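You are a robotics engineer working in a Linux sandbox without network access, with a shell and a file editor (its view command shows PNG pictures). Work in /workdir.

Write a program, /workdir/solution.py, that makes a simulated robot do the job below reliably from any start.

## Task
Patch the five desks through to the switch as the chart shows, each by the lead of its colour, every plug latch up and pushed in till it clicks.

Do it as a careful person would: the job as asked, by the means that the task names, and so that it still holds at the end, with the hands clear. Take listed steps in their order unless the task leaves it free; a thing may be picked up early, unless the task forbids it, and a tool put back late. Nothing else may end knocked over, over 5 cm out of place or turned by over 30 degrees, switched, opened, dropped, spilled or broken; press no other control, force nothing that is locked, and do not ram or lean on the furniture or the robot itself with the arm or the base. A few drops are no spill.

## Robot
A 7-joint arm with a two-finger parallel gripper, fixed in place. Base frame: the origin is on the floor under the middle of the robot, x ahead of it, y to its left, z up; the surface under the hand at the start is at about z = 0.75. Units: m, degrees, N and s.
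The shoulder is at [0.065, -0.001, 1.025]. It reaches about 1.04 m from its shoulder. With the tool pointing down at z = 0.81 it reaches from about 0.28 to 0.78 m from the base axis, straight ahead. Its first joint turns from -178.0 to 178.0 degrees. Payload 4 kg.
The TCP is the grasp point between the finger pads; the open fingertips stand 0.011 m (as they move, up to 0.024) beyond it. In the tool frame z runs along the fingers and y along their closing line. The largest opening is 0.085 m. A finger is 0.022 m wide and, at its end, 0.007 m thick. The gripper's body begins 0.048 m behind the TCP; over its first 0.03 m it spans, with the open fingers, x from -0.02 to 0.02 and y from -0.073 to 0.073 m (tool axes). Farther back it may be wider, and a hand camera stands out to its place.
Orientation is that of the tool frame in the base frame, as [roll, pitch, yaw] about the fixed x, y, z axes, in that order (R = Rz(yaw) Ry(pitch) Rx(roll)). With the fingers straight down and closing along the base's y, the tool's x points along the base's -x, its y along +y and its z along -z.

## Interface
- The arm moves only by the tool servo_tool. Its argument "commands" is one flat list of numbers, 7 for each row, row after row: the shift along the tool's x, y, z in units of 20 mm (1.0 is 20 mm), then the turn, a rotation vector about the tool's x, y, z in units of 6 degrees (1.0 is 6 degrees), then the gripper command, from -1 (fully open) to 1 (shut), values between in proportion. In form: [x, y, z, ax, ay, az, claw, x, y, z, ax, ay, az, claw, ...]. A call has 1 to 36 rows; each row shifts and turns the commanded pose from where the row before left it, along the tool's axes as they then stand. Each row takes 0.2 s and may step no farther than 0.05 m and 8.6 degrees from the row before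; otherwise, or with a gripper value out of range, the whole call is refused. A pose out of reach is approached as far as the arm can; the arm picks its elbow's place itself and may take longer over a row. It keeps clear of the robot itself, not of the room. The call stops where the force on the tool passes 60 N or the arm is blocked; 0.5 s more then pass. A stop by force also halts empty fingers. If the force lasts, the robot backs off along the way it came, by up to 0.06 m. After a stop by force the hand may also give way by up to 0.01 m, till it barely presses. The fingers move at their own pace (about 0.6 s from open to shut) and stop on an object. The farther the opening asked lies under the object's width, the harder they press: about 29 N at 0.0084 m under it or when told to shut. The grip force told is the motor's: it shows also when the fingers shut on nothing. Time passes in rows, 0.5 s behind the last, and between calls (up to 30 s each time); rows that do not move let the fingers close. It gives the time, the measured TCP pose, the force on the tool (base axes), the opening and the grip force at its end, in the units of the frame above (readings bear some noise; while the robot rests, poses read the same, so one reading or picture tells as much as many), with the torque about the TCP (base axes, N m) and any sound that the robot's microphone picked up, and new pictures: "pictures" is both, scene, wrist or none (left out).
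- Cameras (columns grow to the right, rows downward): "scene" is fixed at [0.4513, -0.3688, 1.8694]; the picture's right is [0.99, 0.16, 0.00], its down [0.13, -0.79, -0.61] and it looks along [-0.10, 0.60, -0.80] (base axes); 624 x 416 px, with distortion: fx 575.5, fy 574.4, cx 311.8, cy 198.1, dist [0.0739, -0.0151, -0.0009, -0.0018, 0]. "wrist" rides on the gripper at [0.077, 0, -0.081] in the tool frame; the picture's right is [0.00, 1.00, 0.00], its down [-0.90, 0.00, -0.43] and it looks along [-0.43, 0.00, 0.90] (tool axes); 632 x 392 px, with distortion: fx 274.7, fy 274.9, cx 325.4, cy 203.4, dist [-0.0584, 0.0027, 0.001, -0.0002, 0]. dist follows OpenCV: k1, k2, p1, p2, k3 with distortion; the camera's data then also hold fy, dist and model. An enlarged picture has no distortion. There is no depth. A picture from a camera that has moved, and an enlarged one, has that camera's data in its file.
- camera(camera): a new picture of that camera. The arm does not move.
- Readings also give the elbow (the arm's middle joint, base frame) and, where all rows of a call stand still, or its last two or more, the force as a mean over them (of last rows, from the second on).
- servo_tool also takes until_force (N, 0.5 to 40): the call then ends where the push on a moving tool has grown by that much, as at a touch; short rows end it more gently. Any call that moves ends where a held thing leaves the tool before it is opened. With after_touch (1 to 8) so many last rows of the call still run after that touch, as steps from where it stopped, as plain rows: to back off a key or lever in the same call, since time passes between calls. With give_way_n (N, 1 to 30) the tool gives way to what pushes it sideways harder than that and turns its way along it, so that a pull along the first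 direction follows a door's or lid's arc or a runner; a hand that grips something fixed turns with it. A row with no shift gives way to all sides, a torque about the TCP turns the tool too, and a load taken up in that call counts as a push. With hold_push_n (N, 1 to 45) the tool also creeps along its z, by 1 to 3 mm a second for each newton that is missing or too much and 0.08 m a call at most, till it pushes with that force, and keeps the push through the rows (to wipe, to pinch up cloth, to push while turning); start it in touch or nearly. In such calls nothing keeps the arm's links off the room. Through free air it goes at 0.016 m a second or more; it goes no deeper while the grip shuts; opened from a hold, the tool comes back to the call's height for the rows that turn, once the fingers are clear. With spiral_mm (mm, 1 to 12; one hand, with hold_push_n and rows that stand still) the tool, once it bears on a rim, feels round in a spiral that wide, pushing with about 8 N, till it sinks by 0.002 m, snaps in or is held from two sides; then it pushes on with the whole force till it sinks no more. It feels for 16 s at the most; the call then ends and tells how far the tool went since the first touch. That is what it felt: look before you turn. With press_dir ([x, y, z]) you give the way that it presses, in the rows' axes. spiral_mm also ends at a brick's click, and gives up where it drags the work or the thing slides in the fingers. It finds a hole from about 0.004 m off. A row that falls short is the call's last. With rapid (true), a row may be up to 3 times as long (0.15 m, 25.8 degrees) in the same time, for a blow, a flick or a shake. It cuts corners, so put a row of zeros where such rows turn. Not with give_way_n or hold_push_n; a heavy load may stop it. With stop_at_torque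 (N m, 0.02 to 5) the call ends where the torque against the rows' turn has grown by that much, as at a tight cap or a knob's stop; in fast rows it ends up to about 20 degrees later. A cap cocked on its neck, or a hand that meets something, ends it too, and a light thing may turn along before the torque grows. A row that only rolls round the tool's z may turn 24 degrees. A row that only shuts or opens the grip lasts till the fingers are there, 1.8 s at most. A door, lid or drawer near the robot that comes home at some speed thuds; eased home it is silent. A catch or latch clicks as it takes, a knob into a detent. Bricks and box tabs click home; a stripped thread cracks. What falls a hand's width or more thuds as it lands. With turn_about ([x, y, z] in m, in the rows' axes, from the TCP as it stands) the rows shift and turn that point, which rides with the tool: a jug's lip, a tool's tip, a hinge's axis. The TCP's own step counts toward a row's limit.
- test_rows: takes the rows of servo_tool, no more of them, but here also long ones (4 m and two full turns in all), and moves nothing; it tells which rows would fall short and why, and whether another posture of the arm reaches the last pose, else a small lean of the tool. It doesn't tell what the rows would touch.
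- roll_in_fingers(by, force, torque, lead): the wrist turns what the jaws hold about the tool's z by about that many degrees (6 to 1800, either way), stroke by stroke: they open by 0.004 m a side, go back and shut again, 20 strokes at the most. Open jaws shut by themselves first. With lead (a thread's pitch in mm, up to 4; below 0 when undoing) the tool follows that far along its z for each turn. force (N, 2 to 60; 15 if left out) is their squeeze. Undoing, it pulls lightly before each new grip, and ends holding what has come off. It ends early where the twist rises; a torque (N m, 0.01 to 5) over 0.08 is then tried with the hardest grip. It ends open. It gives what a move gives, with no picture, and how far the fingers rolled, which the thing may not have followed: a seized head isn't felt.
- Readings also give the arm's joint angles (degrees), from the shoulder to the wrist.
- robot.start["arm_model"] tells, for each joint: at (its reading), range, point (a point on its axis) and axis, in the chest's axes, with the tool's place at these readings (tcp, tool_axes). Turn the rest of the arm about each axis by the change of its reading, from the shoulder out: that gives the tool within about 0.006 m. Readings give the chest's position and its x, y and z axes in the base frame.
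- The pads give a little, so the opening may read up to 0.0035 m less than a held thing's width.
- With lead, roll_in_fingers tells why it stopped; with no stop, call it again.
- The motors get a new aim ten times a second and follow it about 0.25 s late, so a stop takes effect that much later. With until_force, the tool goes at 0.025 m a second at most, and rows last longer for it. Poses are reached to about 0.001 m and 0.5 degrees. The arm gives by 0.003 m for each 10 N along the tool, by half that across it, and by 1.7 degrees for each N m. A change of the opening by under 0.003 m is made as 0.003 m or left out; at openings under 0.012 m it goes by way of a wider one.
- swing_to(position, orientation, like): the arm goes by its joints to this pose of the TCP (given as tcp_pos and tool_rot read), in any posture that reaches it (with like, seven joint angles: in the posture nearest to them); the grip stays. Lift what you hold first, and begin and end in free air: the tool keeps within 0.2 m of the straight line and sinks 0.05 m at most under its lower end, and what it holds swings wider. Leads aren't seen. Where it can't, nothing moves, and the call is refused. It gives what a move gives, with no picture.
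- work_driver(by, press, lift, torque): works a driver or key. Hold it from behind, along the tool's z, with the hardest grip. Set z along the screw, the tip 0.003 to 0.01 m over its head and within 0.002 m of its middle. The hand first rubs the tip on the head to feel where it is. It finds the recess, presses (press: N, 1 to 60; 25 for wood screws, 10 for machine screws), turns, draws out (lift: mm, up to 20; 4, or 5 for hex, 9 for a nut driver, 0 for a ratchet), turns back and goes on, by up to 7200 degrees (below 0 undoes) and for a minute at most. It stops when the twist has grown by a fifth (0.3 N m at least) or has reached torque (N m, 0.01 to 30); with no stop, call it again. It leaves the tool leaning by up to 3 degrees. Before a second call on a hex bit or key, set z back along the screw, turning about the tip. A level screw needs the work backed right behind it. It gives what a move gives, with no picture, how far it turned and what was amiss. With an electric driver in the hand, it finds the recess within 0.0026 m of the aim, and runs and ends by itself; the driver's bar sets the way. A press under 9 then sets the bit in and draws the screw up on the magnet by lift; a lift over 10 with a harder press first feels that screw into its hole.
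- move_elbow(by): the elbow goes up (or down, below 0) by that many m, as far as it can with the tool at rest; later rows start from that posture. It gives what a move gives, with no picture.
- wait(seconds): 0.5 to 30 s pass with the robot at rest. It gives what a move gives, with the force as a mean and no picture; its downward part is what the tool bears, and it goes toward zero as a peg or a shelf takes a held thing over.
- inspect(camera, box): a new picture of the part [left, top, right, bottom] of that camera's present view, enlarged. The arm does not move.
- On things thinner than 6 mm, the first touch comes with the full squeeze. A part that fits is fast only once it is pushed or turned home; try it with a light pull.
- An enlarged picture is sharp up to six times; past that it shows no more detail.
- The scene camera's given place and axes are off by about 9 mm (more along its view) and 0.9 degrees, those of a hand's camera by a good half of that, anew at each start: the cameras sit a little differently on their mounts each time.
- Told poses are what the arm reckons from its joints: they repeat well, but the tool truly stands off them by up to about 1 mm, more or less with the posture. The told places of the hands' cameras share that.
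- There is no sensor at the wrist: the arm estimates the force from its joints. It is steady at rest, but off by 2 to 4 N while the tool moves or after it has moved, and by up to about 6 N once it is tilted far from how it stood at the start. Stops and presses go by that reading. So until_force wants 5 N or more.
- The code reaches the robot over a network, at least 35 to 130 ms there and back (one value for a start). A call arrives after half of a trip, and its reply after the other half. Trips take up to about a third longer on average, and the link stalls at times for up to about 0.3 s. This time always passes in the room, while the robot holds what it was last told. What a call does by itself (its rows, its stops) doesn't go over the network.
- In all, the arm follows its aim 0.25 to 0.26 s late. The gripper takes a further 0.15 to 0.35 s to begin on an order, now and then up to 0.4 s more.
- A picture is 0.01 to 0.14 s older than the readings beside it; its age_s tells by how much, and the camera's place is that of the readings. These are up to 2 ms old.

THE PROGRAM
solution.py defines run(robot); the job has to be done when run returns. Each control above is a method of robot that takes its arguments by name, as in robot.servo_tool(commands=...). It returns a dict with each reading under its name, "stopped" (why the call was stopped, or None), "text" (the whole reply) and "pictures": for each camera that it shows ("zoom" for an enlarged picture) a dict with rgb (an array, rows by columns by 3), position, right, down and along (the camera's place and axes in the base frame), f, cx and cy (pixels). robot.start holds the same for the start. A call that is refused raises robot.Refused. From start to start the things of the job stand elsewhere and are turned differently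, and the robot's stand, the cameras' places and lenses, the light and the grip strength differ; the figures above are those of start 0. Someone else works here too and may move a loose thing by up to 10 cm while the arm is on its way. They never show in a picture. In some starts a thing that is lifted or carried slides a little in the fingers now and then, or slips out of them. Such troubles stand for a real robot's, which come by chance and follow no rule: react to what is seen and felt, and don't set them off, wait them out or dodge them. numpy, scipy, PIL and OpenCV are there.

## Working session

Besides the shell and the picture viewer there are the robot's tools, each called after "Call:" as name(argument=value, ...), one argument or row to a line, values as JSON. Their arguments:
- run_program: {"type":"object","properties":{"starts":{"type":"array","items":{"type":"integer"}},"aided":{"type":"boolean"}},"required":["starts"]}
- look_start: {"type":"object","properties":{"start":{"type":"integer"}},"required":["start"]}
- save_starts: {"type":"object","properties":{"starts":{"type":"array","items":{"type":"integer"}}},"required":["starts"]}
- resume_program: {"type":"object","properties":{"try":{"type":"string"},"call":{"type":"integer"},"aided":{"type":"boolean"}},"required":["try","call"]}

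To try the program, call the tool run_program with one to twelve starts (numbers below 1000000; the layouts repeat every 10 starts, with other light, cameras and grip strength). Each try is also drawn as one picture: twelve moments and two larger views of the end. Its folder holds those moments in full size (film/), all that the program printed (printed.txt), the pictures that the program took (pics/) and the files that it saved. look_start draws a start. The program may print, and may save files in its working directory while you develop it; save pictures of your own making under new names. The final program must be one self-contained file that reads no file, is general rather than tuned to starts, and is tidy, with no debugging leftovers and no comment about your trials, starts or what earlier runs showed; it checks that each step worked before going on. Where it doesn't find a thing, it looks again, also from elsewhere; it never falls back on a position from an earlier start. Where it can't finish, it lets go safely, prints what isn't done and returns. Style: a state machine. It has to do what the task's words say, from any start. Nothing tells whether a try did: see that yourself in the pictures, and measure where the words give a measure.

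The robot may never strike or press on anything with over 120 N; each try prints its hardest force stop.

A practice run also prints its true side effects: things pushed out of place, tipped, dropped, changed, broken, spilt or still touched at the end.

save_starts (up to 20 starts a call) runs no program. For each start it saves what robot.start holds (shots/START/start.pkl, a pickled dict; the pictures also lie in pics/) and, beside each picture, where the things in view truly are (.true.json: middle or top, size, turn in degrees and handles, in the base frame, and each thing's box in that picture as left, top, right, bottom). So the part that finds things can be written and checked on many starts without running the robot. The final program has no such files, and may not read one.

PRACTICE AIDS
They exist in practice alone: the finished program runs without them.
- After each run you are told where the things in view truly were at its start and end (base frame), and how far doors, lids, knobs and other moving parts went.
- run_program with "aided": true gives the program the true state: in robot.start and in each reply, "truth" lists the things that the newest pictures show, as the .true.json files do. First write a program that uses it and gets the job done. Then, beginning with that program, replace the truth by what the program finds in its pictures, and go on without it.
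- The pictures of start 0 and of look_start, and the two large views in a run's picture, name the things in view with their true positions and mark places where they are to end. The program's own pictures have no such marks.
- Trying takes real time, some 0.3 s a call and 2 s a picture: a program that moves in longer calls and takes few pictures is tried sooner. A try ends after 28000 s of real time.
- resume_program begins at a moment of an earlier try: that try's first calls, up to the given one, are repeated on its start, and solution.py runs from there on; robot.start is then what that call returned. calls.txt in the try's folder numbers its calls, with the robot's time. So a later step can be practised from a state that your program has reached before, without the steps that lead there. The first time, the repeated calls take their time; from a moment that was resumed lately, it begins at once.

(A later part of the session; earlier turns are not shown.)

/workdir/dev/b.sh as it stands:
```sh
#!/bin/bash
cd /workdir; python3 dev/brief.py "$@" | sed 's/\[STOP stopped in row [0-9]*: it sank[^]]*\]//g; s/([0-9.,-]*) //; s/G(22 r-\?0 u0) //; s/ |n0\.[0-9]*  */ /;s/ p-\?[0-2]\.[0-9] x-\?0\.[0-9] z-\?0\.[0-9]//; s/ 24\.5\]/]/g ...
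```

Call:
run_program(
  starts=[160,161,162,163,164,165,166,167,168,169,172,175],
  aided=true,
)

```text
start 160: the program ran to its end; ended at 1273 s after 471 calls; force stops 0; side effects: none; picture: runs/028_start160/film.png
truly, at the start (base frame, m): yellow patch lead middle [0.587, 0.305, 0.753]; yellow plug middle [0.453, 0.385, 0.756], turned 62.0 degrees; yellow plug middle [0.472, 0.422, 0.756], turned 62.0 degrees; blue patch lead middle [0.447, 0.111, 0.753]; blue plug middle [0.34, 0.232, 0.756], turned 34.0 degrees; blue plug middle [0.375, 0.255, 0.756], turned 34.0 degrees; red patch lead middle [0.26, 0.569, 0.753]; red plug middle [0.363, 0.444, 0.756], turned -133.0 degrees; red plug middle [0.392, 0.475, 0.756], turned -133.0 degrees; green patch lead middle [0.116, 0.514, 0.753]; green plug middle [0.257, 0.434, 0.756], turned -112.0 degrees; green plug middle [0.272, 0.473, 0.756], turned -112.0 degrees; orange patch lead middle [0.147, 0.363, 0.752]; orange plug middle [0.287, 0.282, 0.756], turned -113.0 degrees; orange plug middle [0.303, 0.321, 0.756], turned -113.0 degrees
truly, at the end (base frame, m): yellow patch lead middle [0.318, 0.411, 0.763]; yellow plug middle [0.298, 0.622, 0.78], turned -44.0 degrees; yellow plug middle [0.537, 0.383, 0.78], turned -46.0 degrees; blue patch lead middle [0.314, 0.397, 0.765]; blue plug middle [0.325, 0.595, 0.78], turned -45.0 degrees; red patch lead middle [0.376, 0.354, 0.764]; red plug middle [0.591, 0.329, 0.78], turned -45.0 degrees; red plug middle [0.352, 0.568, 0.78], turned -44.0 degrees; green patch lead middle [0.367, 0.344, 0.763]; green plug middle [0.564, 0.356, 0.78], turned -46.0 degrees; green plug middle [0.379, 0.541, 0.78], turned -44.0 degrees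; orange patch lead middle [0.439, 0.283, 0.761]; orange plug middle [0.644, 0.275, 0.78], turned -45.0 degrees; orange plug middle [0.432, 0.487, 0.78], turned -44.0 degrees

start 161: the program ran to its end; ended at 1310 s after 489 calls; force stops 0; side effects: none; picture: runs/028_start161/film.png
truly, at the start (base frame, m): yellow patch lead middle [0.483, 0.253, 0.754]; yellow plug middle [0.414, 0.399, 0.756], turned 16.0 degrees; yellow plug middle [0.454, 0.41, 0.756], turned 16.0 degrees; blue patch lead middle [0.61, 0.191, 0.753]; blue plug middle [0.484, 0.293, 0.756], turned 44.0 degrees; blue plug middle [0.514, 0.322, 0.756], turned 44.0 degrees; red patch lead middle [0.318, 0.61, 0.754]; red plug middle [0.416, 0.478, 0.756], turned -143.0 degrees; red plug middle [0.44, 0.51, 0.756], turned -135.0 degrees; green patch lead middle [0.246, 0.644, 0.754]; green plug middle [0.28, 0.49, 0.756], turned -155.0 degrees; green plug middle [0.347, 0.511, 0.756], turned -141.0 degrees; orange patch lead middle [0.226, 0.466, 0.753]; orange plug middle [0.292, 0.318, 0.756], turned -149.0 degrees; orange plug middle [0.327, 0.34, 0.756], turned -148.0 degrees
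truly, at the end (base frame, m): yellow patch lead middle [0.356, 0.44, 0.763]; yellow plug middle [0.333, 0.657, 0.78], turned -44.0 degrees; yellow plug middle [0.572, 0.418, 0.78], turned -46.0 degrees; blue patch lead middle [0.348, 0.433, 0.764]; blue plug middle [0.36, 0.63, 0.78], turned -45.0 degrees; blue plug middle [0.545, 0.445, 0.78], turned -46.0 degrees; red patch lead middle [0.415, 0.41, 0.762]; red plug middle [0.626, 0.365, 0.78], turned -46.0 degrees; red plug middle [0.387, 0.603, 0.78], turned -45.0 degrees; green patch lead middle [0.397, 0.388, 0.76]; green plug middle [0.599, 0.392, 0.78], turned -46.0 degrees; green plug middle [0.414, 0.577, 0.779], turned -46.0 degrees; orange patch lead middle [0.473, 0.319, 0.765]; orange plug middle [0.68, 0.311, 0.78], turned -45.0 degrees; orange plug middle [0.468, 0.523, 0.78], turned -44.0 degrees

start 162: the program ran to its end; ended at 1211 s after 471 calls; force stops 0; side effects: none; picture: runs/028_start162/film.png
truly, at the start (base frame, m): yellow patch lead middle [0.67, 0.162, 0.754]; yellow plug middle [0.58, 0.294, 0.756], turned 25.0 degrees; yellow plug middle [0.604, 0.31, 0.756], turned 33.0 degrees; blue patch lead middle [0.577, 0.153, 0.754]; blue plug middle [0.429, 0.2, 0.756], turned 57.0 degrees; blue plug middle [0.436, 0.244, 0.756], turned 62.0 degrees; red patch lead middle [0.224, 0.513, 0.755]; red plug middle [0.362, 0.427, 0.756], turned -112.0 degrees; red plug middle [0.378, 0.467, 0.757], turned -115.0 degrees; green patch lead middle [0.252, 0.547, 0.753]; green plug middle [0.269, 0.382, 0.756], turned -164.0 degrees; green plug middle [0.337, 0.407, 0.758], turned -161.0 degrees; orange patch lead middle [0.163, 0.35, 0.752]; orange plug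 middle [0.294, 0.256, 0.756], turned -118.0 degrees; orange plug middle [0.314, 0.293, 0.756], turned -118.0 degrees
truly, at the end (base frame, m): yellow patch lead middle [0.381, 0.395, 0.771]; yellow plug middle [0.334, 0.586, 0.78], turned -43.0 degrees; yellow plug middle [0.572, 0.348, 0.78], turned -47.0 degrees; blue patch lead middle [0.376, 0.37, 0.768]; blue plug middle [0.36, 0.559, 0.78], turned -44.0 degrees; blue plug middle [0.546, 0.374, 0.78], turned -45.0 degrees; red patch lead middle [0.41, 0.32, 0.764]; red plug middle [0.626, 0.294, 0.78], turned -46.0 degrees; red plug middle [0.387, 0.533, 0.78], turned -44.0 degrees; green patch lead middle [0.386, 0.34, 0.762]; green plug middle [0.599, 0.321, 0.78], turned -47.0 degrees; green plug middle [0.414, 0.506, 0.78], turned -45.0 degrees; orange patch lead middle [0.484, 0.237, 0.762]; orange plug middle [0.679, 0.24, 0.78], turned -46.0 degrees; orange plug middle [0.468, 0.452, 0.78], turned -43.0 degrees

start 163: the program ran to its end; ended at 1301 s after 491 calls; force stops 0; side effects: none; picture: runs/028_start163/film.png
truly, at the start (base frame, m): yellow patch lead middle [0.553, 0.195, 0.753]; yellow plug middle [0.417, 0.283, 0.756], turned 50.0 degrees; yellow plug middle [0.444, 0.315, 0.756], turned 50.0 degrees; blue patch lead middle [0.434, 0.209, 0.753]; blue plug middle [0.287, 0.254, 0.756], turned 80.0 degrees; blue plug middle [0.294, 0.295, 0.756], turned 80.0 degrees; red patch lead middle [0.166, 0.67, 0.753]; red plug middle [0.233, 0.539, 0.756], turned -169.0 degrees; red plug middle [0.274, 0.547, 0.756], turned -169.0 degrees; green patch lead middle [0.168, 0.513, 0.753]; green plug middle [0.263, 0.382, 0.756], turned -137.0 degrees; green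 plug middle [0.293, 0.411, 0.756], turned -137.0 degrees; orange patch lead middle [0.067, 0.356, 0.749]; orange plug middle [0.214, 0.291, 0.756], turned -107.0 degrees; orange plug middle [0.226, 0.331, 0.756], turned -107.0 degrees; patch chart middle [0.567, 0.595, 0.883], turned -46.0 degrees
truly, at the end (base frame, m): yellow patch lead middle [0.251, 0.408, 0.763]; yellow plug middle [0.227, 0.622, 0.78], turned -45.0 degrees; yellow plug middle [0.466, 0.383, 0.78], turned -46.0 degrees; blue patch lead middle [0.239, 0.401, 0.764]; blue plug middle [0.254, 0.595, 0.78], turned -45.0 degrees; blue plug middle [0.439, 0.41, 0.78], turned -46.0 degrees; red patch lead middle [0.314, 0.344, 0.764]; red plug middle [0.52, 0.329, 0.78], turned -46.0 degrees; red plug middle [0.281, 0.568, 0.78], turned -44.0 degrees; green patch lead middle [0.297, 0.346, 0.762]; green plug middle [0.493, 0.356, 0.78], turned -46.0 degrees; green plug middle [0.308, 0.541, 0.78], turned -44.0 degrees; orange patch lead middle [0.369, 0.283, 0.761]; orange plug middle [0.574, 0.275, 0.78], turned -46.0 degrees; orange plug middle [0.362, 0.487, 0.78], turned -44.0 degrees

start 164: the program ran to its end; ended at 1574 s after 565 calls; force stops 0; side effects: none; picture: runs/028_start164/film.png
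truly, at the start (base frame, m): yellow patch lead middle [0.635, 0.203, 0.753]; yellow plug middle [0.49, 0.276, 0.756], turned 56.0 degrees; yellow plug middle [0.514, 0.311, 0.756], turned 56.0 degrees; blue patch lead middle [0.571, 0.059, 0.753]; blue plug middle [0.461, 0.178, 0.756], turned 35.0 degrees; blue plug middle [0.495, 0.202, 0.756], turned 35.0 degrees; red patch lead middle [0.252, 0.555, 0.753]; red plug middle [0.362, 0.436, 0.756], turned -130.0 degrees; red plug middle [0.389, 0.468, 0.756], turned -130.0 degrees; green patch lead middle [0.301, 0.451, 0.753]; green plug middle [0.39, 0.334, 0.756], turned -159.0 degrees; green plug middle [0.429, 0.349, 0.756], turned -159.0 degrees; orange patch lead middle [0.232, 0.377, 0.753]; orange plug middle [0.34, 0.257, 0.756], turned -130.0 degrees; orange plug middle [0.367, 0.289, 0.756], turned -130.0 degrees; patch chart middle [0.665, 0.572, 0.883], turned -45.0 degrees
truly, at the end (base frame, m): yellow patch lead middle [0.359, 0.372, 0.762]; yellow plug middle [0.333, 0.586, 0.78], turned -45.0 degrees; yellow plug middle [0.572, 0.348, 0.78], turned -46.0 degrees; blue patch lead middle [0.347, 0.364, 0.764]; blue plug middle [0.36, 0.56, 0.78], turned -45.0 degrees; blue plug middle [0.546, 0.374, 0.78], turned -45.0 degrees; red patch lead middle [0.412, 0.319, 0.763]; red plug middle [0.626, 0.294, 0.78], turned -46.0 degrees; red plug middle [0.387, 0.532, 0.78], turned -44.0 degrees; green patch lead middle [0.416, 0.303, 0.761]; green plug middle [0.599, 0.321, 0.78], turned -46.0 degrees; green plug middle [0.414, 0.506, 0.78], turned -44.0 degrees; orange patch lead middle [0.472, 0.247, 0.765]; orange plug middle [0.68, 0.24, 0.78], turned -45.0 degrees; orange plug middle [0.468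, 0.452, 0.78], turned -44.0 degrees

start 165: the program ran to its end; ended at 2103 s after 796 calls; force stops 0; side effects: none; picture: runs/028_start165/film.png
truly, at the start (base frame, m): yellow patch lead middle [0.603, -0.126, 0.753]; yellow plug middle [0.546, 0.02, 0.756], turned 24.0 degrees; yellow plug middle [0.584, 0.037, 0.756], turned 24.0 degrees; blue patch lead middle [0.37, -0.124, 0.752]; blue plug middle [0.434, 0.024, 0.756], turned -31.0 degrees; blue plug middle [0.47, 0.003, 0.756], turned -31.0 degrees; red patch lead middle [0.632, 0.365, 0.753]; red plug middle [0.608, 0.21, 0.756], turned 169.0 degrees; red plug middle [0.649, 0.202, 0.756], turned 169.0 degrees; green patch lead middle [0.476, 0.395, 0.754]; green plug middle [0.472, 0.235, 0.756], turned -175.0 degrees; green plug middle [0.5, 0.234, 0.756], turned -178.0 degrees; orange patch lead middle [0.427, 0.279, 0.753]; orange plug middle [0.399, 0.116, 0.756], turned 177.0 degrees; orange plug middle [0.441, 0.122, 0.756], turned 176.0 degrees
truly, at the end (base frame, m): yellow patch lead middle [0.515, 0.166, 0.767]; yellow plug middle [0.65, 0.329, 0.78], turned -89.0 degrees; yellow plug middle [0.65, -0.009, 0.78], turned -90.0 degrees; blue patch lead middle [0.505, 0.16, 0.761]; blue plug middle [0.65, 0.291, 0.78], turned -89.0 degrees; blue plug middle [0.65, 0.029, 0.78], turned -91.0 degrees; red patch lead middle [0.517, 0.079, 0.763]; red plug middle [0.65, -0.085, 0.78], turned -91.0 degrees; red plug middle [0.65, 0.253, 0.78], turned -89.0 degrees; green patch lead middle [0.504, 0.086, 0.764]; green plug middle [0.65, -0.047, 0.78], turned -91.0 degrees; green plug middle [0.65, 0.215, 0.78], turned -89.0 degrees; orange patch lead middle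 [0.509, -0.007, 0.764]; orange plug middle [0.65, -0.161, 0.78], turned -90.0 degrees; orange plug middle [0.65, 0.139, 0.78], turned -89.0 degrees

start 166: the program ran to its end; ended at 1602 s after 592 calls; force stops 0; side effects: none; picture: runs/028_start166/film.png
truly, at the start (base frame, m): yellow patch lead middle [0.563, 0.216, 0.753]; yellow plug middle [0.451, 0.333, 0.756], turned 36.0 degrees; yellow plug middle [0.485, 0.358, 0.756], turned 36.0 degrees; blue patch lead middle [0.427, 0.118, 0.753]; blue plug middle [0.285, 0.196, 0.756], turned 54.0 degrees; blue plug middle [0.31, 0.23, 0.756], turned 54.0 degrees; red patch lead middle [0.245, 0.482, 0.753]; red plug middle [0.376, 0.382, 0.756], turned -108.0 degrees; red plug middle [0.389, 0.422, 0.756], turned -108.0 degrees; green patch lead middle [0.097, 0.541, 0.754]; green plug middle [0.158, 0.399, 0.756], turned -136.0 degrees; green plug middle [0.225, 0.428, 0.756], turned -137.0 degrees; orange patch lead middle [0.151, 0.429, 0.753]; orange plug middle [0.258, 0.309, 0.756], turned -128.0 degrees; orange plug middle [0.286, 0.34, 0.756], turned -132.0 degrees
truly, at the end (base frame, m): yellow patch lead middle [0.284, 0.372, 0.762]; yellow plug middle [0.263, 0.586, 0.78], turned -44.0 degrees; yellow plug middle [0.501, 0.348, 0.78], turned -46.0 degrees; blue patch lead middle [0.276, 0.364, 0.764]; blue plug middle [0.29, 0.56, 0.78], turned -45.0 degrees; blue plug middle [0.475, 0.375, 0.78], turned -45.0 degrees; red patch lead middle [0.338, 0.322, 0.764]; red plug middle [0.555, 0.294, 0.78], turned -46.0 degrees; red plug middle [0.317, 0.532, 0.78], turned -44.0 degrees; green patch lead middle [0.33, 0.312, 0.76]; green plug middle [0.528,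 0.321, 0.78], turned -46.0 degrees; green plug middle [0.343, 0.506, 0.78], turned -44.0 degrees; orange patch lead middle [0.4, 0.248, 0.765]; orange plug middle [0.609, 0.24, 0.78], turned -45.0 degrees; orange plug middle [0.397, 0.452, 0.78], turned -45.0 degrees

start 167: the program ran to its end; ended at 1360 s after 497 calls; force stops 0; side effects: none; picture: runs/028_start167/film.png
truly, at the start (base frame, m): yellow patch lead middle [0.537, 0.365, 0.753]; yellow plug middle [0.403, 0.443, 0.756], turned 65.0 degrees; yellow plug middle [0.421, 0.481, 0.756], turned 65.0 degrees; blue patch lead middle [0.356, 0.221, 0.753]; blue plug middle [0.247, 0.341, 0.756], turned 35.0 degrees; blue plug middle [0.282, 0.365, 0.756], turned 35.0 degrees; red patch lead middle [0.162, 0.746, 0.753]; red plug middle [0.233, 0.607, 0.756], turned -156.0 degrees; red plug middle [0.272, 0.624, 0.756], turned -156.0 degrees; green patch lead middle [0.148, 0.579, 0.753]; green plug middle [0.229, 0.439, 0.756], turned -142.0 degrees; green plug middle [0.262, 0.465, 0.756], turned -142.0 degrees; orange patch lead middle [0.001, 0.623, 0.753]; orange plug middle [0.082, 0.483, 0.756], turned -143.0 degrees; orange plug middle [0.115, 0.509, 0.756], turned -143.0 degrees
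truly, at the end (base frame, m): yellow patch lead middle [0.21, 0.519, 0.766]; yellow plug middle [0.192, 0.728, 0.78], turned -44.0 degrees; yellow plug middle [0.431, 0.489, 0.78], turned -45.0 degrees; blue patch lead middle [0.206, 0.506, 0.762]; blue plug middle [0.219, 0.701, 0.78], turned -44.0 degrees; blue plug middle [0.404, 0.516, 0.78], turned -46.0 degrees; red patch lead middle [0.274, 0.457, 0.764]; red plug middle [0.485, 0.435, 0.78], turned -46.0 degrees; red plug middle [0.246, 0.674, 0.78], turned -44.0 degrees; green patch lead middle [0.262, 0.452, 0.761]; green plug middle [0.458, 0.462, 0.78], turned -46.0 degrees; green plug middle [0.273, 0.647, 0.78], turned -44.0 degrees; orange patch lead middle [0.331, 0.39, 0.764]; orange plug middle [0.538, 0.382, 0.78], turned -46.0 degrees; orange plug middle [0.326, 0.594, 0.78], turned -44.0 degrees

start 168: the program ran to its end; ended at 1897 s after 740 calls; force stops 0; side effects: patch blue lead a on the floor; patch blue lead b on the floor; picture: runs/028_start168/film.png
truly, at the start (base frame, m): yellow patch lead middle [0.625, 0.266, 0.753]; yellow plug middle [0.486, 0.336, 0.756], turned 67.0 degrees; yellow plug middle [0.503, 0.375, 0.756], turned 67.0 degrees; blue patch lead middle [0.41, 0.187, 0.753]; blue plug middle [0.309, 0.313, 0.756], turned 31.0 degrees; blue plug middle [0.345, 0.335, 0.756], turned 31.0 degrees; red patch lead middle [0.238, 0.582, 0.754]; red plug middle [0.365, 0.48, 0.756], turned -122.0 degrees; red plug middle [0.385, 0.515, 0.756], turned -123.0 degrees; green patch lead middle [0.227, 0.583, 0.755]; green plug middle [0.261, 0.43, 0.756], turned -151.0 degrees; green plug middle [0.307, 0.438, 0.756], turned -159.0 degrees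; orange patch lead middle [0.095, 0.501, 0.753]; orange plug middle [0.188, 0.37, 0.756], turned -137.0 degrees; orange plug middle [0.219, 0.398, 0.756], turned -137.0 degrees
truly, at the end (base frame, m): yellow patch lead middle [0.281, 0.451, 0.763]; yellow plug middle [0.263, 0.657, 0.78], turned -43.0 degrees; yellow plug middle [0.501, 0.419, 0.78], turned -46.0 degrees; blue patch lead middle [0.404, 0.017, 0.005]; blue plug middle [0.57, 0.005, 0.007], turned 83.0 degrees; red patch lead middle [0.341, 0.391, 0.763]; red plug middle [0.555, 0.365, 0.78], turned -46.0 degrees; red plug middle [0.317, 0.603, 0.78], turned -44.0 degrees; green patch lead middle [0.333, 0.38, 0.76]; green plug middle [0.528, 0.392, 0.78], turned -46.0 degrees; green plug middle [0.343, 0.576, 0.78], turned -44.0 degrees; orange patch lead middle [0.4, 0.319, 0.763]; orange plug middle [0.609, 0.311, 0.78], turned -46.0 degrees; orange plug middle [0.397, 0.523, 0.78], turned -45.0 degrees
Not done: blue lead in 008
Not done: blue lead in 1

start 169: the program ran to its end; ended at 1432 s after 526 calls; force stops 0; side effects: none; picture: runs/028_start169/film.png
truly, at the start (base frame, m): yellow patch lead middle [0.625, -0.08, 0.753]; yellow plug middle [0.57, 0.064, 0.756], turned 28.0 degrees; yellow plug middle [0.608, 0.084, 0.756], turned 28.0 degrees; blue patch lead middle [0.35, -0.108, 0.75]; blue plug middle [0.407, 0.044, 0.756], turned -28.0 degrees; blue plug middle [0.444, 0.024, 0.756], turned -28.0 degrees; red patch lead middle [0.64, 0.338, 0.753]; red plug middle [0.607, 0.187, 0.756], turned 161.0 degrees; red plug middle [0.647, 0.174, 0.756], turned 161.0 degrees; green patch lead middle [0.503, 0.298, 0.753]; green plug middle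 [0.499, 0.136, 0.756], turned -174.0 degrees; green plug middle [0.541, 0.141, 0.756], turned -174.0 degrees; orange patch lead middle [0.421, 0.335, 0.753]; orange plug middle [0.419, 0.174, 0.756], turned -173.0 degrees; orange plug middle [0.461, 0.179, 0.756], turned -173.0 degrees
truly, at the end (base frame, m): yellow patch lead middle [0.537, 0.166, 0.768]; yellow plug middle [0.65, 0.329, 0.78], turned -90.0 degrees; yellow plug middle [0.65, -0.008, 0.78], turned -91.0 degrees; blue patch lead middle [0.505, 0.159, 0.761]; blue plug middle [0.65, 0.291, 0.78], turned -90.0 degrees; blue plug middle [0.65, 0.03, 0.78], turned -91.0 degrees; red patch lead middle [0.518, 0.078, 0.762]; red plug middle [0.65, -0.084, 0.78], turned -91.0 degrees; red plug middle [0.65, 0.253, 0.78], turned -89.0 degrees; green patch lead middle [0.504, 0.086, 0.763]; green plug middle [0.65, -0.046, 0.78], turned -91.0 degrees; green plug middle [0.65, 0.215, 0.78], turned -89.0 degrees; orange patch lead middle [0.508, -0.007, 0.765]; orange plug middle [0.651, -0.161, 0.78], turned -90.0 degrees; orange plug middle [0.65, 0.139, 0.78], turned -90.0 degrees

start 172: the program ran to its end; ended at 1037 s after 419 calls; force stops 0; side effects: none; picture: runs/028_start172/film.png
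truly, at the start (base frame, m): yellow patch lead middle [0.67, 0.162, 0.754]; yellow plug middle [0.58, 0.294, 0.756], turned 25.0 degrees; yellow plug middle [0.604, 0.31, 0.756], turned 33.0 degrees; blue patch lead middle [0.577, 0.153, 0.754]; blue plug middle [0.429, 0.2, 0.756], turned 57.0 degrees; blue plug middle [0.436, 0.244, 0.756], turned 62.0 degrees; red patch lead middle [0.224, 0.513, 0.755]; red plug middle [0.362, 0.427, 0.756], turned -112.0 degrees; red plug middle [0.378, 0.467, 0.757], turned -115.0 degrees; green patch lead middle [0.252, 0.547, 0.753]; green plug middle [0.269, 0.382, 0.756], turned -164.0 degrees; green plug middle [0.337, 0.407, 0.758], turned -161.0 degrees; orange patch lead middle [0.163, 0.35, 0.752]; orange plug middle [0.294, 0.256, 0.756], turned -118.0 degrees; orange plug middle [0.314, 0.293, 0.756], turned -118.0 degrees
truly, at the end (base frame, m): yellow patch lead middle [0.398, 0.356, 0.767]; yellow plug middle [0.333, 0.586, 0.78], turned -44.0 degrees; yellow plug middle [0.573, 0.347, 0.78], turned -44.0 degrees; blue patch lead middle [0.351, 0.362, 0.765]; blue plug middle [0.36, 0.56, 0.78], turned -45.0 degrees; blue plug middle [0.545, 0.374, 0.78], turned -46.0 degrees; red patch lead middle [0.413, 0.317, 0.765]; red plug middle [0.626, 0.294, 0.78], turned -46.0 degrees; red plug middle [0.387, 0.532, 0.78], turned -43.0 degrees; green patch lead middle [0.414, 0.302, 0.762]; green plug middle [0.599, 0.32, 0.78], turned -45.0 degrees; green plug middle [0.414, 0.506, 0.78], turned -44.0 degrees; orange patch lead middle [0.46, 0.277, 0.764]; orange plug middle [0.679, 0.24, 0.78], turned -47.0 degrees; orange plug middle [0.468, 0.452, 0.78], turned -45.0 degrees

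start 175: the program ran to its end; ended at 2075 s after 817 calls; force stops 0; side effects: none; picture: runs/028_start175/film.png
truly, at the start (base frame, m): yellow patch lead middle [0.603, -0.126, 0.753]; yellow plug middle [0.546, 0.02, 0.756], turned 24.0 degrees; yellow plug middle [0.584, 0.037, 0.756], turned 24.0 degrees; blue patch lead middle [0.37, -0.124, 0.752]; blue plug middle [0.434, 0.024, 0.756], turned -31.0 degrees; blue plug middle [0.47, 0.003, 0.756], turned -31.0 degrees; red patch lead middle [0.632, 0.365, 0.753]; red plug middle [0.608, 0.21, 0.756], turned 169.0 degrees; red plug middle [0.649, 0.202, 0.756], turned 169.0 degrees; green patch lead middle [0.475, 0.395, 0.754]; green plug middle [0.472, 0.235, 0.756], turned -175.0 degrees; green plug middle [0.499, 0.234, 0.756], turned -178.0 degrees; orange patch lead middle [0.427, 0.279, 0.753]; orange plug middle [0.399, 0.116, 0.756], turned 177.0 degrees; orange plug middle [0.441, 0.122, 0.756], turned 176.0 degrees
truly, at the end (base frame, m): yellow patch lead middle [0.351, 0.349, 0.73]; yellow plug middle [0.341, 0.123, 0.762], turned 41.0 degrees; yellow plug middle [0.534, 0.485, 0.757], turned 107.0 degrees; blue patch lead middle [0.505, 0.159, 0.76]; blue plug middle [0.65, 0.291, 0.78], turned -89.0 degrees; blue plug middle [0.65, 0.03, 0.78], turned -91.0 degrees; red patch lead middle [0.517, 0.08, 0.763]; red plug middle [0.65, -0.084, 0.78], turned -91.0 degrees; red plug middle [0.65, 0.253, 0.78], turned -89.0 degrees; green patch lead middle [0.503, 0.082, 0.764]; green plug middle [0.65, -0.046, 0.78], turned -91.0 degrees; green plug middle [0.65, 0.215, 0.78], turned -89.0 degrees; orange patch lead middle [0.509, -0.011, 0.762]; orange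 plug middle [0.651, -0.161, 0.78], turned -90.0 degrees; orange plug middle [0.65, 0.139, 0.78], turned -89.0 degrees
Not done: yellow lead in 007
Not done: yellow lead in 2
```

```bash
cd /workdir; cp -r src tmp/src_028; sed -i 's/s\/ >LET_GO\/\//s\/ >LET_GO\/\/; s\/ \\[hoist [^]]*\\] -\\?[0-9]*\\]\/\/g; s\/ \\[shunt \\([0-9]\\) [^]]*\\][^]]*\\][^]]*\\]\\]\/ SH\\1\/g; s\/ >CHOOSE\/\/g/' dev/b.sh; W=120 dev/b.sh $(ls runs | grep ^028) 2>&1 | tr '\n' '|' | sed 's/=====/\n/g; s/ROLL/R/g; s/ >PICK//g' | cut -c1-1500
```

```text
 028_start160| SH2 SH1 h-1 SH0 h-1 [hoist 91 False]|63 ora>012 -25 |a0.61 p-0.7 x0.0 z-1.0 k0.0 m8 P17 P24! >RELEAS S0.3k2.0(s0.54)|90 ora>6 -40 |a0.58 k0.0 m8 P17! >RELEAS S0.4k2.0(s0.53)|119 HOI gre>010 -20 g4.0 SHORT|144 gre>3 140 D |a0.69 k0.0 m1  sp11 P17! >RELEAS S-0.2k2.0(s0.51)|175 gre>010 140 |a0.70 k0.0 m7 P17! >RELEAS S0.3k2.0(s0.53)|204 red>009 -40 |a0.71 p-0.7 x0.0 z-1.0 k0.0 m7 P17! >RELEAS S-0.1k2.0(s0.50)|230 red>4 0 G(19 r0 u0) LOW |a0.63 k0.0 m2  sp8 P17! >RELEAS S0.3k2.0(s0.54) [FLIP forced]|259 HOI yel>2 115 g4.0 SHORT|285 yel>2 110 R120 t91|287 yel>007 110 R120 t92 [FLIP]|289 HOI yel>2 110 g4.0 SHORT|313 yel>2 130 D |a0.58 k0.0 m7 P17! >RELEAS S-0.1k2.0(s0.51)|341 yel>007 145 |a0.64 k0.0 m7 P17! >RELEAS S-0.3k2.0(s0.50)|369 HOI blu>1 130 g4.0|394 blu>1 120 D |a0.81 k0.0 m0  sp7 P17! >RELEAS S-0.4k2.0(s0.51)|424 blu>008 130 |a0.81 k0.0 m8 P17! >RELEAS CHECKS [time 1272.8 calls 471 rounds 18]|
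 028_start161| SHORT SHORT SH4 SH0 h-1|54 gre>010 -50 |a0.84 k0.0 m6 P17 P24! >RELEAS S0.3k2.0(s0.52)|80 red>009 -45 G(22 r8 u0) |a0.61 p-0.5 x-0.1 z-1.4 k0.0 m0 sp-1 >ALIGN |a0.62 k0.0 NOJACK m-0 sp-0 >ALIGN |a0.63 p-0.5 |118 red>4 -40 LOW |a0.57 k0.0 m7 P17! >RELEAS S-0.1k2.0(s0.52)|143 gre>3 -70 t90 |a0.76 k0.0 m7 P17! >RELEAS S-0.1k2.0(s0.52)|171 HOI yel>2 110 g4.0|195 yel>007 -55 D |a0.61 k0.0 m1  sp8 P17! >RELEAS S-0.4k2.0(s0.50)|225 yel>2 -50 |a0.54 k0.0 m1  sp10 P17! >RELEAS S-0.2k2.0(s0.51) [FLIP forced]|256 HOI blu>1 135 g4.0|280 blu>008 -40 R120 t90|282 blu>1 -45 R120 t92 [hoist 0 False]|284 blu>008 -40 R120 t90 >TURN_O [turn 180 [-60.0]]|304 blu>008 -30 R120 t93|306 blu>1 -20 R120 t91 [FLIP]|308 HOI blu>008 -30 g4.0|333 blu>008 -40 D |a0.58 k0.0 m8 P17! >RELEAS S0.0k2.0(s0.52)|361 blu>1 -40 |a0.55 k0.0 m8 P17! >RELEAS S-0.3k2.0(s0.51)|390 HOI ora>012 -55 g3.2|414 ora>012 -35 D |a0.58 k0.0 m8 P17 P24! >RELEAS S0.2k2.0(s0.52)|443 ora>6 -45 t90 |a0.60 k0.0 m8 P17! >RELEAS CHECKS [time 1310.0 calls 489 rounds 18]|
 028_start162| SHORT SH0 SH1 h-0 [hoist 106 False]|54 ora>012 -30 |a0.64 p-0.9 x-0.0 z-1.0 k0.0 m7 P17 P24! >RELEAS S-0.0k2.0(s0.52)|81 ora>6 -45 |a0.65 k0.0 m8 P17 P24! >RELEAS S0.1k2.0(s0.52)|111 red>009 -25 |a0.77 k0.0 m8 P17 P24 P31! >RELEAS S0.1k2.0(s0.52)|139 gre>010 -70 None|141 gre>3 -75 |a0.74 p-3.4 x-0.2 z-1.8 k0.0 m9 P17! >RELEAS S0.4k2.0(s0.53)|167 gre>010 -20 s0.74 None|169 TOW gre>010 -20 s0.74 tow [-130.4 51.7] PULL [-158.1 229.5] -28 g4.1|186 gre>010 30 LOW |a0.65 p6.4 x0.6 z0.3 k0.0 t82 m9 P17! >RELEAS S0.2k2.0(s0.53)|213 red>4 35 None|215 TOW red>4 35 tow [-118.9 55.9] PULL [-222.7 116.2] -14 g4.1|232 red>4 -10 t92 |a0.69 p-3.9 x0.7 z4.5 k0.0 t92 m10 P17! >RELEAS S0.0k2.0(s0.52)|262 yel>2 95 |a0.62 k0.0 m8 P17! >RELEAS S0.2k2.0(s0.54)|288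 blu>1 130 None|290 blu>008 125 None|292 SHU blu>1 130 SH1|305 blu>1 140 None|307 blu>008 125 G(19 r-0 u48) |a0.58 p3.0 x1.5 z4.0 k0.0 t89 m-4 >ENTER m6 P17! >RELEAS S-0.1k2.0(s0.52)|338 yel>007 109 s0.00 R106 None t90|340 TOW yel>007 109 s0.00 tow [-114.2 -172.2] PULL [-211.4 -369.5] 16 g3.7 [unhook [-166.8 -279.2   95.6] [ 3.5  3.2 -2.|363 yel>007 25 G(19 r-0 u0) LOW |a0.68 k0.0 m1  sp9 P17! >RELEAS S0.2k2.0(s0.53)|392 blu>1 -60 t87 h7|402 TOW blu>1 -60 tow [-185.1 14.5] SWING [-248.8 1.9] 0 g2.7|420 blu>1 -40 R22 G(22 r10 u0) t86 h4 |a0.64 p-3.9 x1.0 z4.5 k0.0 t92 m8 P17 P24 P31! >RELEAS CHECKS [time 1211.0 cal|
 028_start163| SH3 SH0 h-0 SH1 h-0 SH2 h-0 [hoist 102 False]|76 ora>012 -15 |a0.69 k0.0 m9 P17! >RELEAS S0.3k2.0(s0.54)|102 ora>6 -35 |a0.62 k0.0 m8 P17! >RELEAS S-0.0k2.0(s0.52)|131 gre>010 -45 |a0.58 k0.0 m7 P17! >RELEAS S0.1k2.0(s0.53)|157 gre>3 -30 |a0.70 k0.0 m6 P17 P24! >RELEAS S-0.1k2.0(s0.52)|187 red>009 -70 None|189 HOI red>4 -70 g3.6|213 red>4 110 D |a0.63 k0.0 m6 P17 P24! >RELEAS S-0.2k2.0(s0.51)|243 red>009 100 |a0.74 k0.0 m6 P17! >RELEAS S-0.0k2.0(s0.53) [FLIP forced]|272 HOI yel>2 140 g3.6|297 yel>2 125 R120 t91|299 yel>007 125 R120 t94 [FLIP]|301 HOI yel>2 125 g4.0|324 yel>2 125 D |a0.64 k0.0 m1  sp8 P17! >RELEAS S0.0k2.0(s0.52)|355 yel>007 135 |a0.58 k0.0 m0  sp7 P17 P24! >RELEAS S-0.4k2.0(s0.51)|387 HOI blu>1 150 g4.0|412 blu>1 140 D |a0.69 k0.0 m7 P17! >RELEAS S-0.1k2.0(s0.52)|441 blu>008 145 |a0.76 k0.0 m0  sp7 P17! >RELEAS CHECKS [time 1300.6 calls 491 rounds 19]|
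 028_start164| SH3 SH2 h-1 SH4 h-1 SH0 h-1|76 gre>010 -65 |a0.69 k0.0 m10 P17! >RELEAS S0.5k2.0(s0.53)|102 gre>3 -60 |a0.77 k0.0 m6 P17 P24! >RELEAS S0.2k2.0(s0.53)|132 red>009 -45 |a0.67 k0.0 m8 P17! >RELEAS S0.2k2.0(s0.54)|158 red>4 -10 cov h11|168 TOW red>4 -10 tow [-123.1 132.5] PULL [-143.6 166.9] -2 g3.3|185 red>4 -15 |a0.59 k0.0 m8 P17! >RELEAS S0.5k2.0(s0.53)|215 HOI yel>2 135 g3.6|239 yel>2 140 D |a0.62 k0.0 m1  sp8 P17! >RELEAS S0.1k2.0(s0.53)|271 yel>007 135 R-120 t90 h3 >TURN_O [turn 180 [-60.0]]|294 yel>007 115 |a0.60 p-4.6 x0.2 z0.7 k0.0 m1  sp8 P17! >RELEAS S-0.2k2.0(s0.50) [FLIP forced]|326 HOI blu>1 125 g3.9|350 blu>008 -40 R120 t90|352 blu>1 -45 R120 t93 [hoist 0 False]|354 blu>008 -40 R120 t90 >TURN_O [turn 180 [-60.0]]|374 blu>008 -35 R120 t93|376 blu>1 -25 R120 t93 [FLIP]|378 HOI blu>008 -35 g3.9 SHORT|403 blu>008 -50 D |a0.76 k0.0 m8 P17! >RELEAS S-0.0k2.0(s0.52)|433 blu>1 -40 |a0.62 k0.0 m6 P17 P24! >RELEAS S-0.3k2.0(s0.52)|463 HOI ora>012 -40 g3.9|488 ora>012 -35 D |a0.56 k0.0 m9 P17! >RELEAS S0.5k2.0(s0.54)|517 ora>6 -45 |a0.62 k0.0 m8 P17! >RELEAS CHECKS [time 1573.5 calls 565 rounds 23]|
 028_start165| SHORT SH3 SH0 h-0 SH2 h-0 SH4 h-0 [hoist 116 False]|83 blu>1 60 |a0.61 k0.0 m8 P17! >RELEAS S0.3k2.0(s0.53)|109 blu>008 75 |a0.66 p-0.3 x-0.1 z-1.0 k0.0 m8 P17! >RELEAS S0.7k2.0(s0.53)|138 red>009 -90 None|140 HOI red>4 -95 g3.5|164 red>009 -100 D |a0.60 k0.0 m7 P17 P24! >RELEAS S0.4k2.0(s0.54)|194 red>4 -100 |a0.57 k0.0 m7 P17! >RELEAS S-0.4k2.0(s0.52)|223 HOI gre>010 -90 g3.5|248 gre>010 -90 D |a0.71 k0.0 m8 P17! >RELEAS S0.2k2.0(s0.53)|277 gre>3 -90 |a0.72 k0.0 m7 P17! >RELEAS S0.1k2.0(s0.53) [FLIP forced]|306 HOI yel>2 95 g3.8|330 yel>007 -95 R120 t90|332 yel>2 -100 R120 t92 [hoist 2 False]|334 yel>007 -95 R120 t90 >TURN_O [turn 180 [-60.0]]|354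 yel>007 -75 R120 t92|356 yel>2 -70 R-120 t91 [hoist 135 False]|358 yel>007 -75 R120 t92 >TURN_O [turn 180 [-60.0, 60.0]] SHORT [STOP stopped in row 15: the arm was blocked; the com|378 yel>007 -40 R-120 t90|380 yel>2 -50 R-120 t90 [hoist 295 False]|382 yel>007 -40 R-120 t90 >TURN_O [turn 180 [-60.0, 60.0, -60.0]]|402 yel>007 -35 R-120 t90|404 yel>2 -45 R-120 t90|406 yel>007 -35 R-120 t90 >TURN_O [turn 180 [-60.0, 60.0, -60.0, 60.0]] SHORT [STOP stopped in row 19: the arm was bl|426 yel>007 -25 R-120 t90|428 yel>2 -45 R-120 t90|430 yel>007 -25 R120 t90 >TURN_O [turn 180 [-60.0, 60.0, -60.0, 60.0, -60.0]]|450 HOI ora>012 -85 g3.8|474 ora>012 -75 t90 D |a0.56 k0.0 m1  sp8 P17! >RELEAS S0.3k2.0(s0.53)|504 ora>6 -80 |a0.56 k0.0 m1  sp7 P17! >RELEAS S-0.2k2.0(s0.51)|535 yel>007 -30 R-120 t90|537 yel>2 -40 R-120 t90|539 ye
 028_start166| SH3 SH2 h-0 SH0 h-0 SH1 h-0|78 HOI gre>010 -50 g3.4|102 gre>3 160 D |a0.67 k0.0 m7 P17! >RELEAS S-0.0k2.0(s0.53)|132 gre>010 140 |a0.64 k0.0 m8 P17! >RELEAS S-1.3k2.0(s0.48) >REGRIP >PUSH P17 P24 P31 P38 >RELEAS S-0.7k2.0(s0.50) SH4 |187 red>009 -30 |a0.69 p-1.2 x0.0 z-1.2 k0.0 t90 m8 P17! >RELEAS S-0.5k2.0(s0.52)|213 red>4 -5 cov |a0.49 p-1.1 x-0.0 z-1.3 k0.0 m8 P17! >RELEAS S-0.1k2.0(s0.53)|243 HOI yel>2 100 g4.2 SHORT|268 yel>007 -65 |a0.66 k0.0 m2  sp8 P17 P24! >RELEAS S-0.1k2.0(s0.52)|298 yel>2 -40 |a0.55 p-23.2 x-0.3 z-2.0 k0.0 >SET_DO|322 yel>2 20 |a0.55 p-0.9 x0.1 z-1.1 k0.0 m8 P17! >RELEAS S-0.1k2.0(s0.52) [FLIP forced]|351 HOI blu>1 130 g4.2|375 blu>008 -45 R120 t90|377 blu>1 -40 R120 t93 [hoist 0 False]|379 blu>008 -45 R120 t90 >TURN_O [turn 180 [-60.0]]|399 blu>008 -35 R120 t93|401 blu>1 -20 R-120 t93 [FLIP]|403 HOI blu>008 -35 g4.2 SHORT|428 blu>008 -45 D |a0.58 k0.0 m6 P17 P24! >RELEAS S-0.2k2.0(s0.51)|459 blu>1 -45 |a0.71 p-2.3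 x-0.0 z-1.1 k0.0 m8 P17! >RELEAS S0.2k2.0(s0.53)|488 HOI ora>012 -55 g4.2|513 ora>012 -30 D |a0.58 p-4.5 x-0.0 z-0.9 k0.0 m1  sp13 P17! >RELEAS S-0.1k2.0(s0.52)|544 ora>6 -40 |a0.48 p-3.4 x0.0 z-1.1 k0.0 m10 P17! >RELEAS CHECKS [time 1601.9 calls 592 rounds 23]|
 028_start167| SHORT SHORT SHORT SHORT SHORT SH4 SHORT SHORT h79 SH1 SH0 h-1 SH2 h-1|79 gre>010 -50 |a0.57 k0.0 m6 P17 P24! >RELEAS S-0.0k2.0(s0.51)|105 gre>3 -50 |a0.67 k0.0 m8 P17! >RELEAS S0.4k2.0(s0.53)|134 HOI red>4 -50 g3.6|158 red>009 -55 D |a0.71 k0.0 m8 P17! >RELEAS S0.0k2.0(s0.51)|186 red>4 -65 h4 |a0.69 k0.0 m7 P17! >RELEAS S0.2k2.0(s0.53)|215 HOI blu>1 125 g3.9|239 blu>008 -35 D |a0.79 p3.6 x0.1 z0.2 k0.0 m8 P17! >RELEAS S-0.1k2.0(s0.51)|267 blu>1 -50 |a0.79 p-0.8 x0.1 z-1.0 k0.0 m8 P17! >RELEAS S0.6k2.0(s0.54) [FLIP forced]|298 HOI ora>012 -50 SHORT SHORT h104 g18.9|306 HOI ora>012 -50 SHORT SHORT h114 g18.9|313 HOI ora>012 -50 SHORT SHORT h110 g18.9|320 ora>012 -55 cov |a0.46 k0.0 m8 P17! >RELEAS S-0.6k2.0(s0.51)|348 TOW ora>6 -80 tow [-300.5 76.3] SWING [-262.9 -63.9] 25 g3.6|366 ora>6 -55 |a0.59 k0.0 m8 P17! >RELEAS S-0.1k2.0(s0.50)|396 HOI yel>2 110 g3.9|420 yel>007 -30 D |a0.66 p3.5 x0.0 z0.3 k0.0 m8 P17! >RELEAS S0.3k2.0(s0.49)|449 yel>2 -15 h3 |a0.65 p-0.4 x-0.4 z-1.5 k0.0 t88 m8 P17 P24! >RELEAS CHECKS [time 1360.2 calls 497 rounds 22]|
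 028_start168| SH4 SH1 h-0 SH0 h-0|63 gre>010 -70 |a0.48 k0.0 m10 P17! >RELEAS S-0.1k2.0(s0.51) SH0 h-0|102 red>009 -40 None|104 red>4 -30 |a0.64 k0.0 m7 P17! >RELEAS S0.0k2.0(s0.52)|130 gre>3 -40 t90 h4 LOW |a0.55 p-1.8 x0.7 z2.7 k0.0 m0  sp8 P17! >RELEAS S-0.2k2.0(s0.52)|158 red>009 45 None t94|160 TOW red>009 45 tow [-18.3 -18.6] SWING [-145.6 32.2] 0 g3.6|178 red>009 85 G(22 r-8 u0) |a0.73 k0.0 m0  sp8 P17 P24! >RELEAS S-0.4k2.0(s0.51) [hoist 178 False]|211 yel>2 115 |a0.58 p-4.1 x0.0 z-0.9 k0.0 m0  sp7 P17! >RELEAS S-0.3k2.0(s0.51)|239 yel>007 80 s0.64 R106 None|241 TOW yel>007 80 s0.64 tow [-174.2 -197.3] PULL [-114.1 -388.1] 50 g4.0|258 yel>007 180 t95 |a0.61 p-13.2 x0.2 z2.7 k0.0 m4 P17 SHORT P24! SHORT >RELEAS S-0.2k2.0(s0.51) [FLIP forced]|288 HOI blu>1 125 g4.0|312 blu>008 -40 R120 t90|314 blu>1 -45 R120 t92 [hoist 0 False]|316 blu>008 -40 R120 t90 >TURN_O [turn 180 [-60.0]]|336 blu>008 -30 R-120 t93|338 blu>1 -10 R-120 t91 [hoist 117 False]|340 blu>008 -30 R120 t93 >TURN_O [turn 180 [-60.0, 60.0]] SHORT SHORT SHORT|360 blu>008 35 R120 t90|362 blu>1 35 R-120 t90|364 blu>008 35 R120 t90 >TURN_O [turn 180 [-60.0, 60.0, -60.0]]|384 blu>008 10 R-120 t90|386 blu>1 10 R-120 t90 [hoist 286 False]|388 blu>008 10 R-120 t90 >TURN_O [turn 180 [-60.0, 60.0, -60.0, 60.0]] SHORT SHORT SHORT SHORT|409 blu>1 5 R-120 t90|411 blu>1 5 R-120 t90 >TURN_O [turn 180 [-60.0, 60.0, -60.0, 60.0, -60.0]]|431 HOI ora>012 -65 g4.0|455 ora>6 140 t80 D |a0.71 p8.8 x0.9 z1.9 k0.0 m9 P17! >RELEAS 
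 028_start169| SH4 SH3 h-0 SH0 h-0 SH0 h-0 SH2 h-0 [hoist 113 False]|93 blu>1 65 |a0.67 p-0.4 x-0.1 z-1.0 k0.0 m7 P17! >RELEAS S0.1k2.0(s0.53)|119 blu>008 75 |a0.57 k0.0 m6 P17 P24! >RELEAS S-0.3k2.0(s0.52)|149 HOI red>009 -95 g3.9|173 red>009 -90 D |a0.62 k0.0 m-0  sp7 P17! >RELEAS S-0.3k2.0(s0.52)|204 red>4 -105 |a0.72 p-3.0 x0.1 z-0.2 k0.0 m0  sp8 P17! >RELEAS S-0.4k2.0(s0.51)|235 HOI gre>010 -90 g3.7|259 gre>010 -70 D |a0.59 k0.0 m0  sp8 P17! >RELEAS S-0.6k2.0(s0.51)|289 gre>3 -80 |a0.56 k0.0 m1  sp9 P17! >RELEAS S-0.2k2.0(s0.51) [hoist 166 False]|320 yel>2 80 |a0.67 k0.0 m8 P17! >RELEAS S-0.0k2.0(s0.52)|346 yel>007 5 None|348 TOW yel>007 5 tow [-139.5 -151.4] PULL [-262.7 -217.7] 21 g3.9|365 yel>007 -30 |a0.65 k0.0 m5 P17! >RELEAS S-0.1k2.0(s0.52) [FLIP forced]|394 HOI ora>012 -85 g3.9 SHORT|420 ora>012 -80 R120 t90|422 ora>6 -80 R120 t94 [FLIP]|424 HOI ora>012 -80 g3.7 SHORT|448 ora>012 -75 D |a0.61 k0.0 m-0  sp11 P17! >RELEAS S-1.0k2.0(s0.50)|479 ora>6 -95 |a0.65 k0.0 m6 P17! >RELEAS CHECKS [time 1432.0 calls 526 rounds 21]|
 028_start172| SH0 SH1 h-0 [hoist 105 False]|50 ora>012 -30 |a0.65 k0.0 m9 P17! >RELEAS S0.6k2.0(s0.54)|76 ora>6 -50 |a0.67 k0.0 m8 P17! >RELEAS S0.4k2.0(s0.47)|105 red>009 -25 |a0.67 p3.2 x0.2 z0.1 k0.0 m11 P17! >RELEAS S0.7k2.0(s0.53)|131 gre>010 -70 None|133 gre>3 -75 |a0.77 k0.0 m8 P17! >RELEAS S0.3k2.0(s0.53)|159 red>4 30 None t90|161 TOW red>4 30 tow [-162.1 29.5] PULL [-249.4 -104.6] 43 g3.0|178 red>4 40 R-15 G(22 r-3 u0) t86 h4 LOW |a0.63 p-0.9 x0.9 z2.5 k0.0 t92 m-1  sp6 P17! >RELEAS S0.2k2.0(s0.52)|207 gre>010 60 |a0.72 k0.0 m7 P17 P24! >RELEAS S0.6k2.0(s0.54)|237 yel>2 95 t90 |a0.49 p-3.1 x0.1 z-0.7 k0.0 t92 m9 P17! >RELEAS S0.2k2.0(s0.53)|263 blu>1 125 s0.78 cov G(22 r0 u48) g3.4|276 blu>1 130 cov G(19 r0 u42) g11.8 >TURN_O [turn -90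 [60.0]] SHORT|298 yel>007 135 t90 LOW |a0.60 p-2.6 x-0.2 z-1.7 k0.0 m6 P17 P24! >RELEAS S0.4k2.0(s0.53) [hoist 206 False]|326 blu>1 70 |a0.67 k0.0 t90 m11 P17! >RELEAS S0.1k2.0(s0.52)|352 TOW blu>008 170 tow [-299.8 -81.8] SWING [-236.1 32.8] 0 g3.0|370 blu>008 140 t85 |a0.70 p3.4 x0.5 z0.4 k0.0 m9 P17! >RELEAS CHECKS [time 1036.8 calls 419 rounds 17]|
 028_start175| SH3 SH0 h-0 SH2 h-0 SH4 h-0 [hoist 120 False]|80 blu>1 60 |a0.72 k0.0 m1  sp12 P17! >RELEAS S-0.2k2.0(s0.52)|108 blu>008 75 |a0.72 k0.0 m7 P17! >RELEAS S0.7k2.0(s0.53)|137 red>009 -90 None|139 HOI red>4 -90 g4.0 SHORT SHORT|165 red>009 -100 D |a0.67 k0.0 m8 P17! >RELEAS S0.5k2.0(s0.53)|194 red>4 -95 |a0.63 k0.0 m8 P17! >RELEAS S-0.2k2.0(s0.52)|223 HOI gre>010 -90 g3.6|248 gre>010 -90 D |a0.72 p-1.2 x0.1 z-1.1 k0.0 m8 P17! >RELEAS S0.4k2.0(s0.53)|277 gre>3 -85 |a0.74 k0.0 m8 P17! >RELEAS S0.1k2.0(s0.53) [FLIP forced]|306 HOI yel>2 95 g4.0|330 yel>007 -100 R120 t90|332 yel>2 -100 R120 t92 [hoist 0 False]|334 yel>007 -100 R120 t90 >TURN_O [turn 180 [-60.0]]|354 yel>007 -75 R120 t92|356 yel>2 -65 R120 t91 [hoist 160 False]|358 yel>007 -75 R-120 t92 >TURN_O [turn 180 [-60.0, 60.0]] SHORT [STOP stopped in row 16: the arm was blocked (hand o|378 yel>007 -35 R-120 t90|380 yel>2 -45 R-120 t90|382 yel>007 -35 R-120 t90 >TURN_O [turn 180 [-60.0, 60.0, -60.0]]|402 yel>007 -35 R-120 t90|404 yel>2 -40 R-120 t90|406 yel>007 -35 R-120 t90 >TURN_O [turn 180 [-60.0, 60.0, -60.0, 60.0]] SHORT [STOP stopped in row 20: the arm was bl|426 yel>007 -25 R-120 t90|428 yel>2 -25 R-120 t90|430 yel>007 -25 R-120 t90 >TURN_O [turn 180 [-60.0, 60.0, -60.0, 60.0, -60.0]]|450 HOI ora>012 -85 g4.0|474 ora>012 -75 D |a0.63 k0.0 m9 P17! >RELEAS S0.3k2.0(s0.54)|502 ora>6 -85 |a0.62 k0.0 m6 P17 P24! >RELEAS S0.1k2.0(s0.52)|532 yel>007 -30 R-120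 t90|534 yel>2 -35 R-120 t90|536 yel>007 -30 R-120 t90 
```

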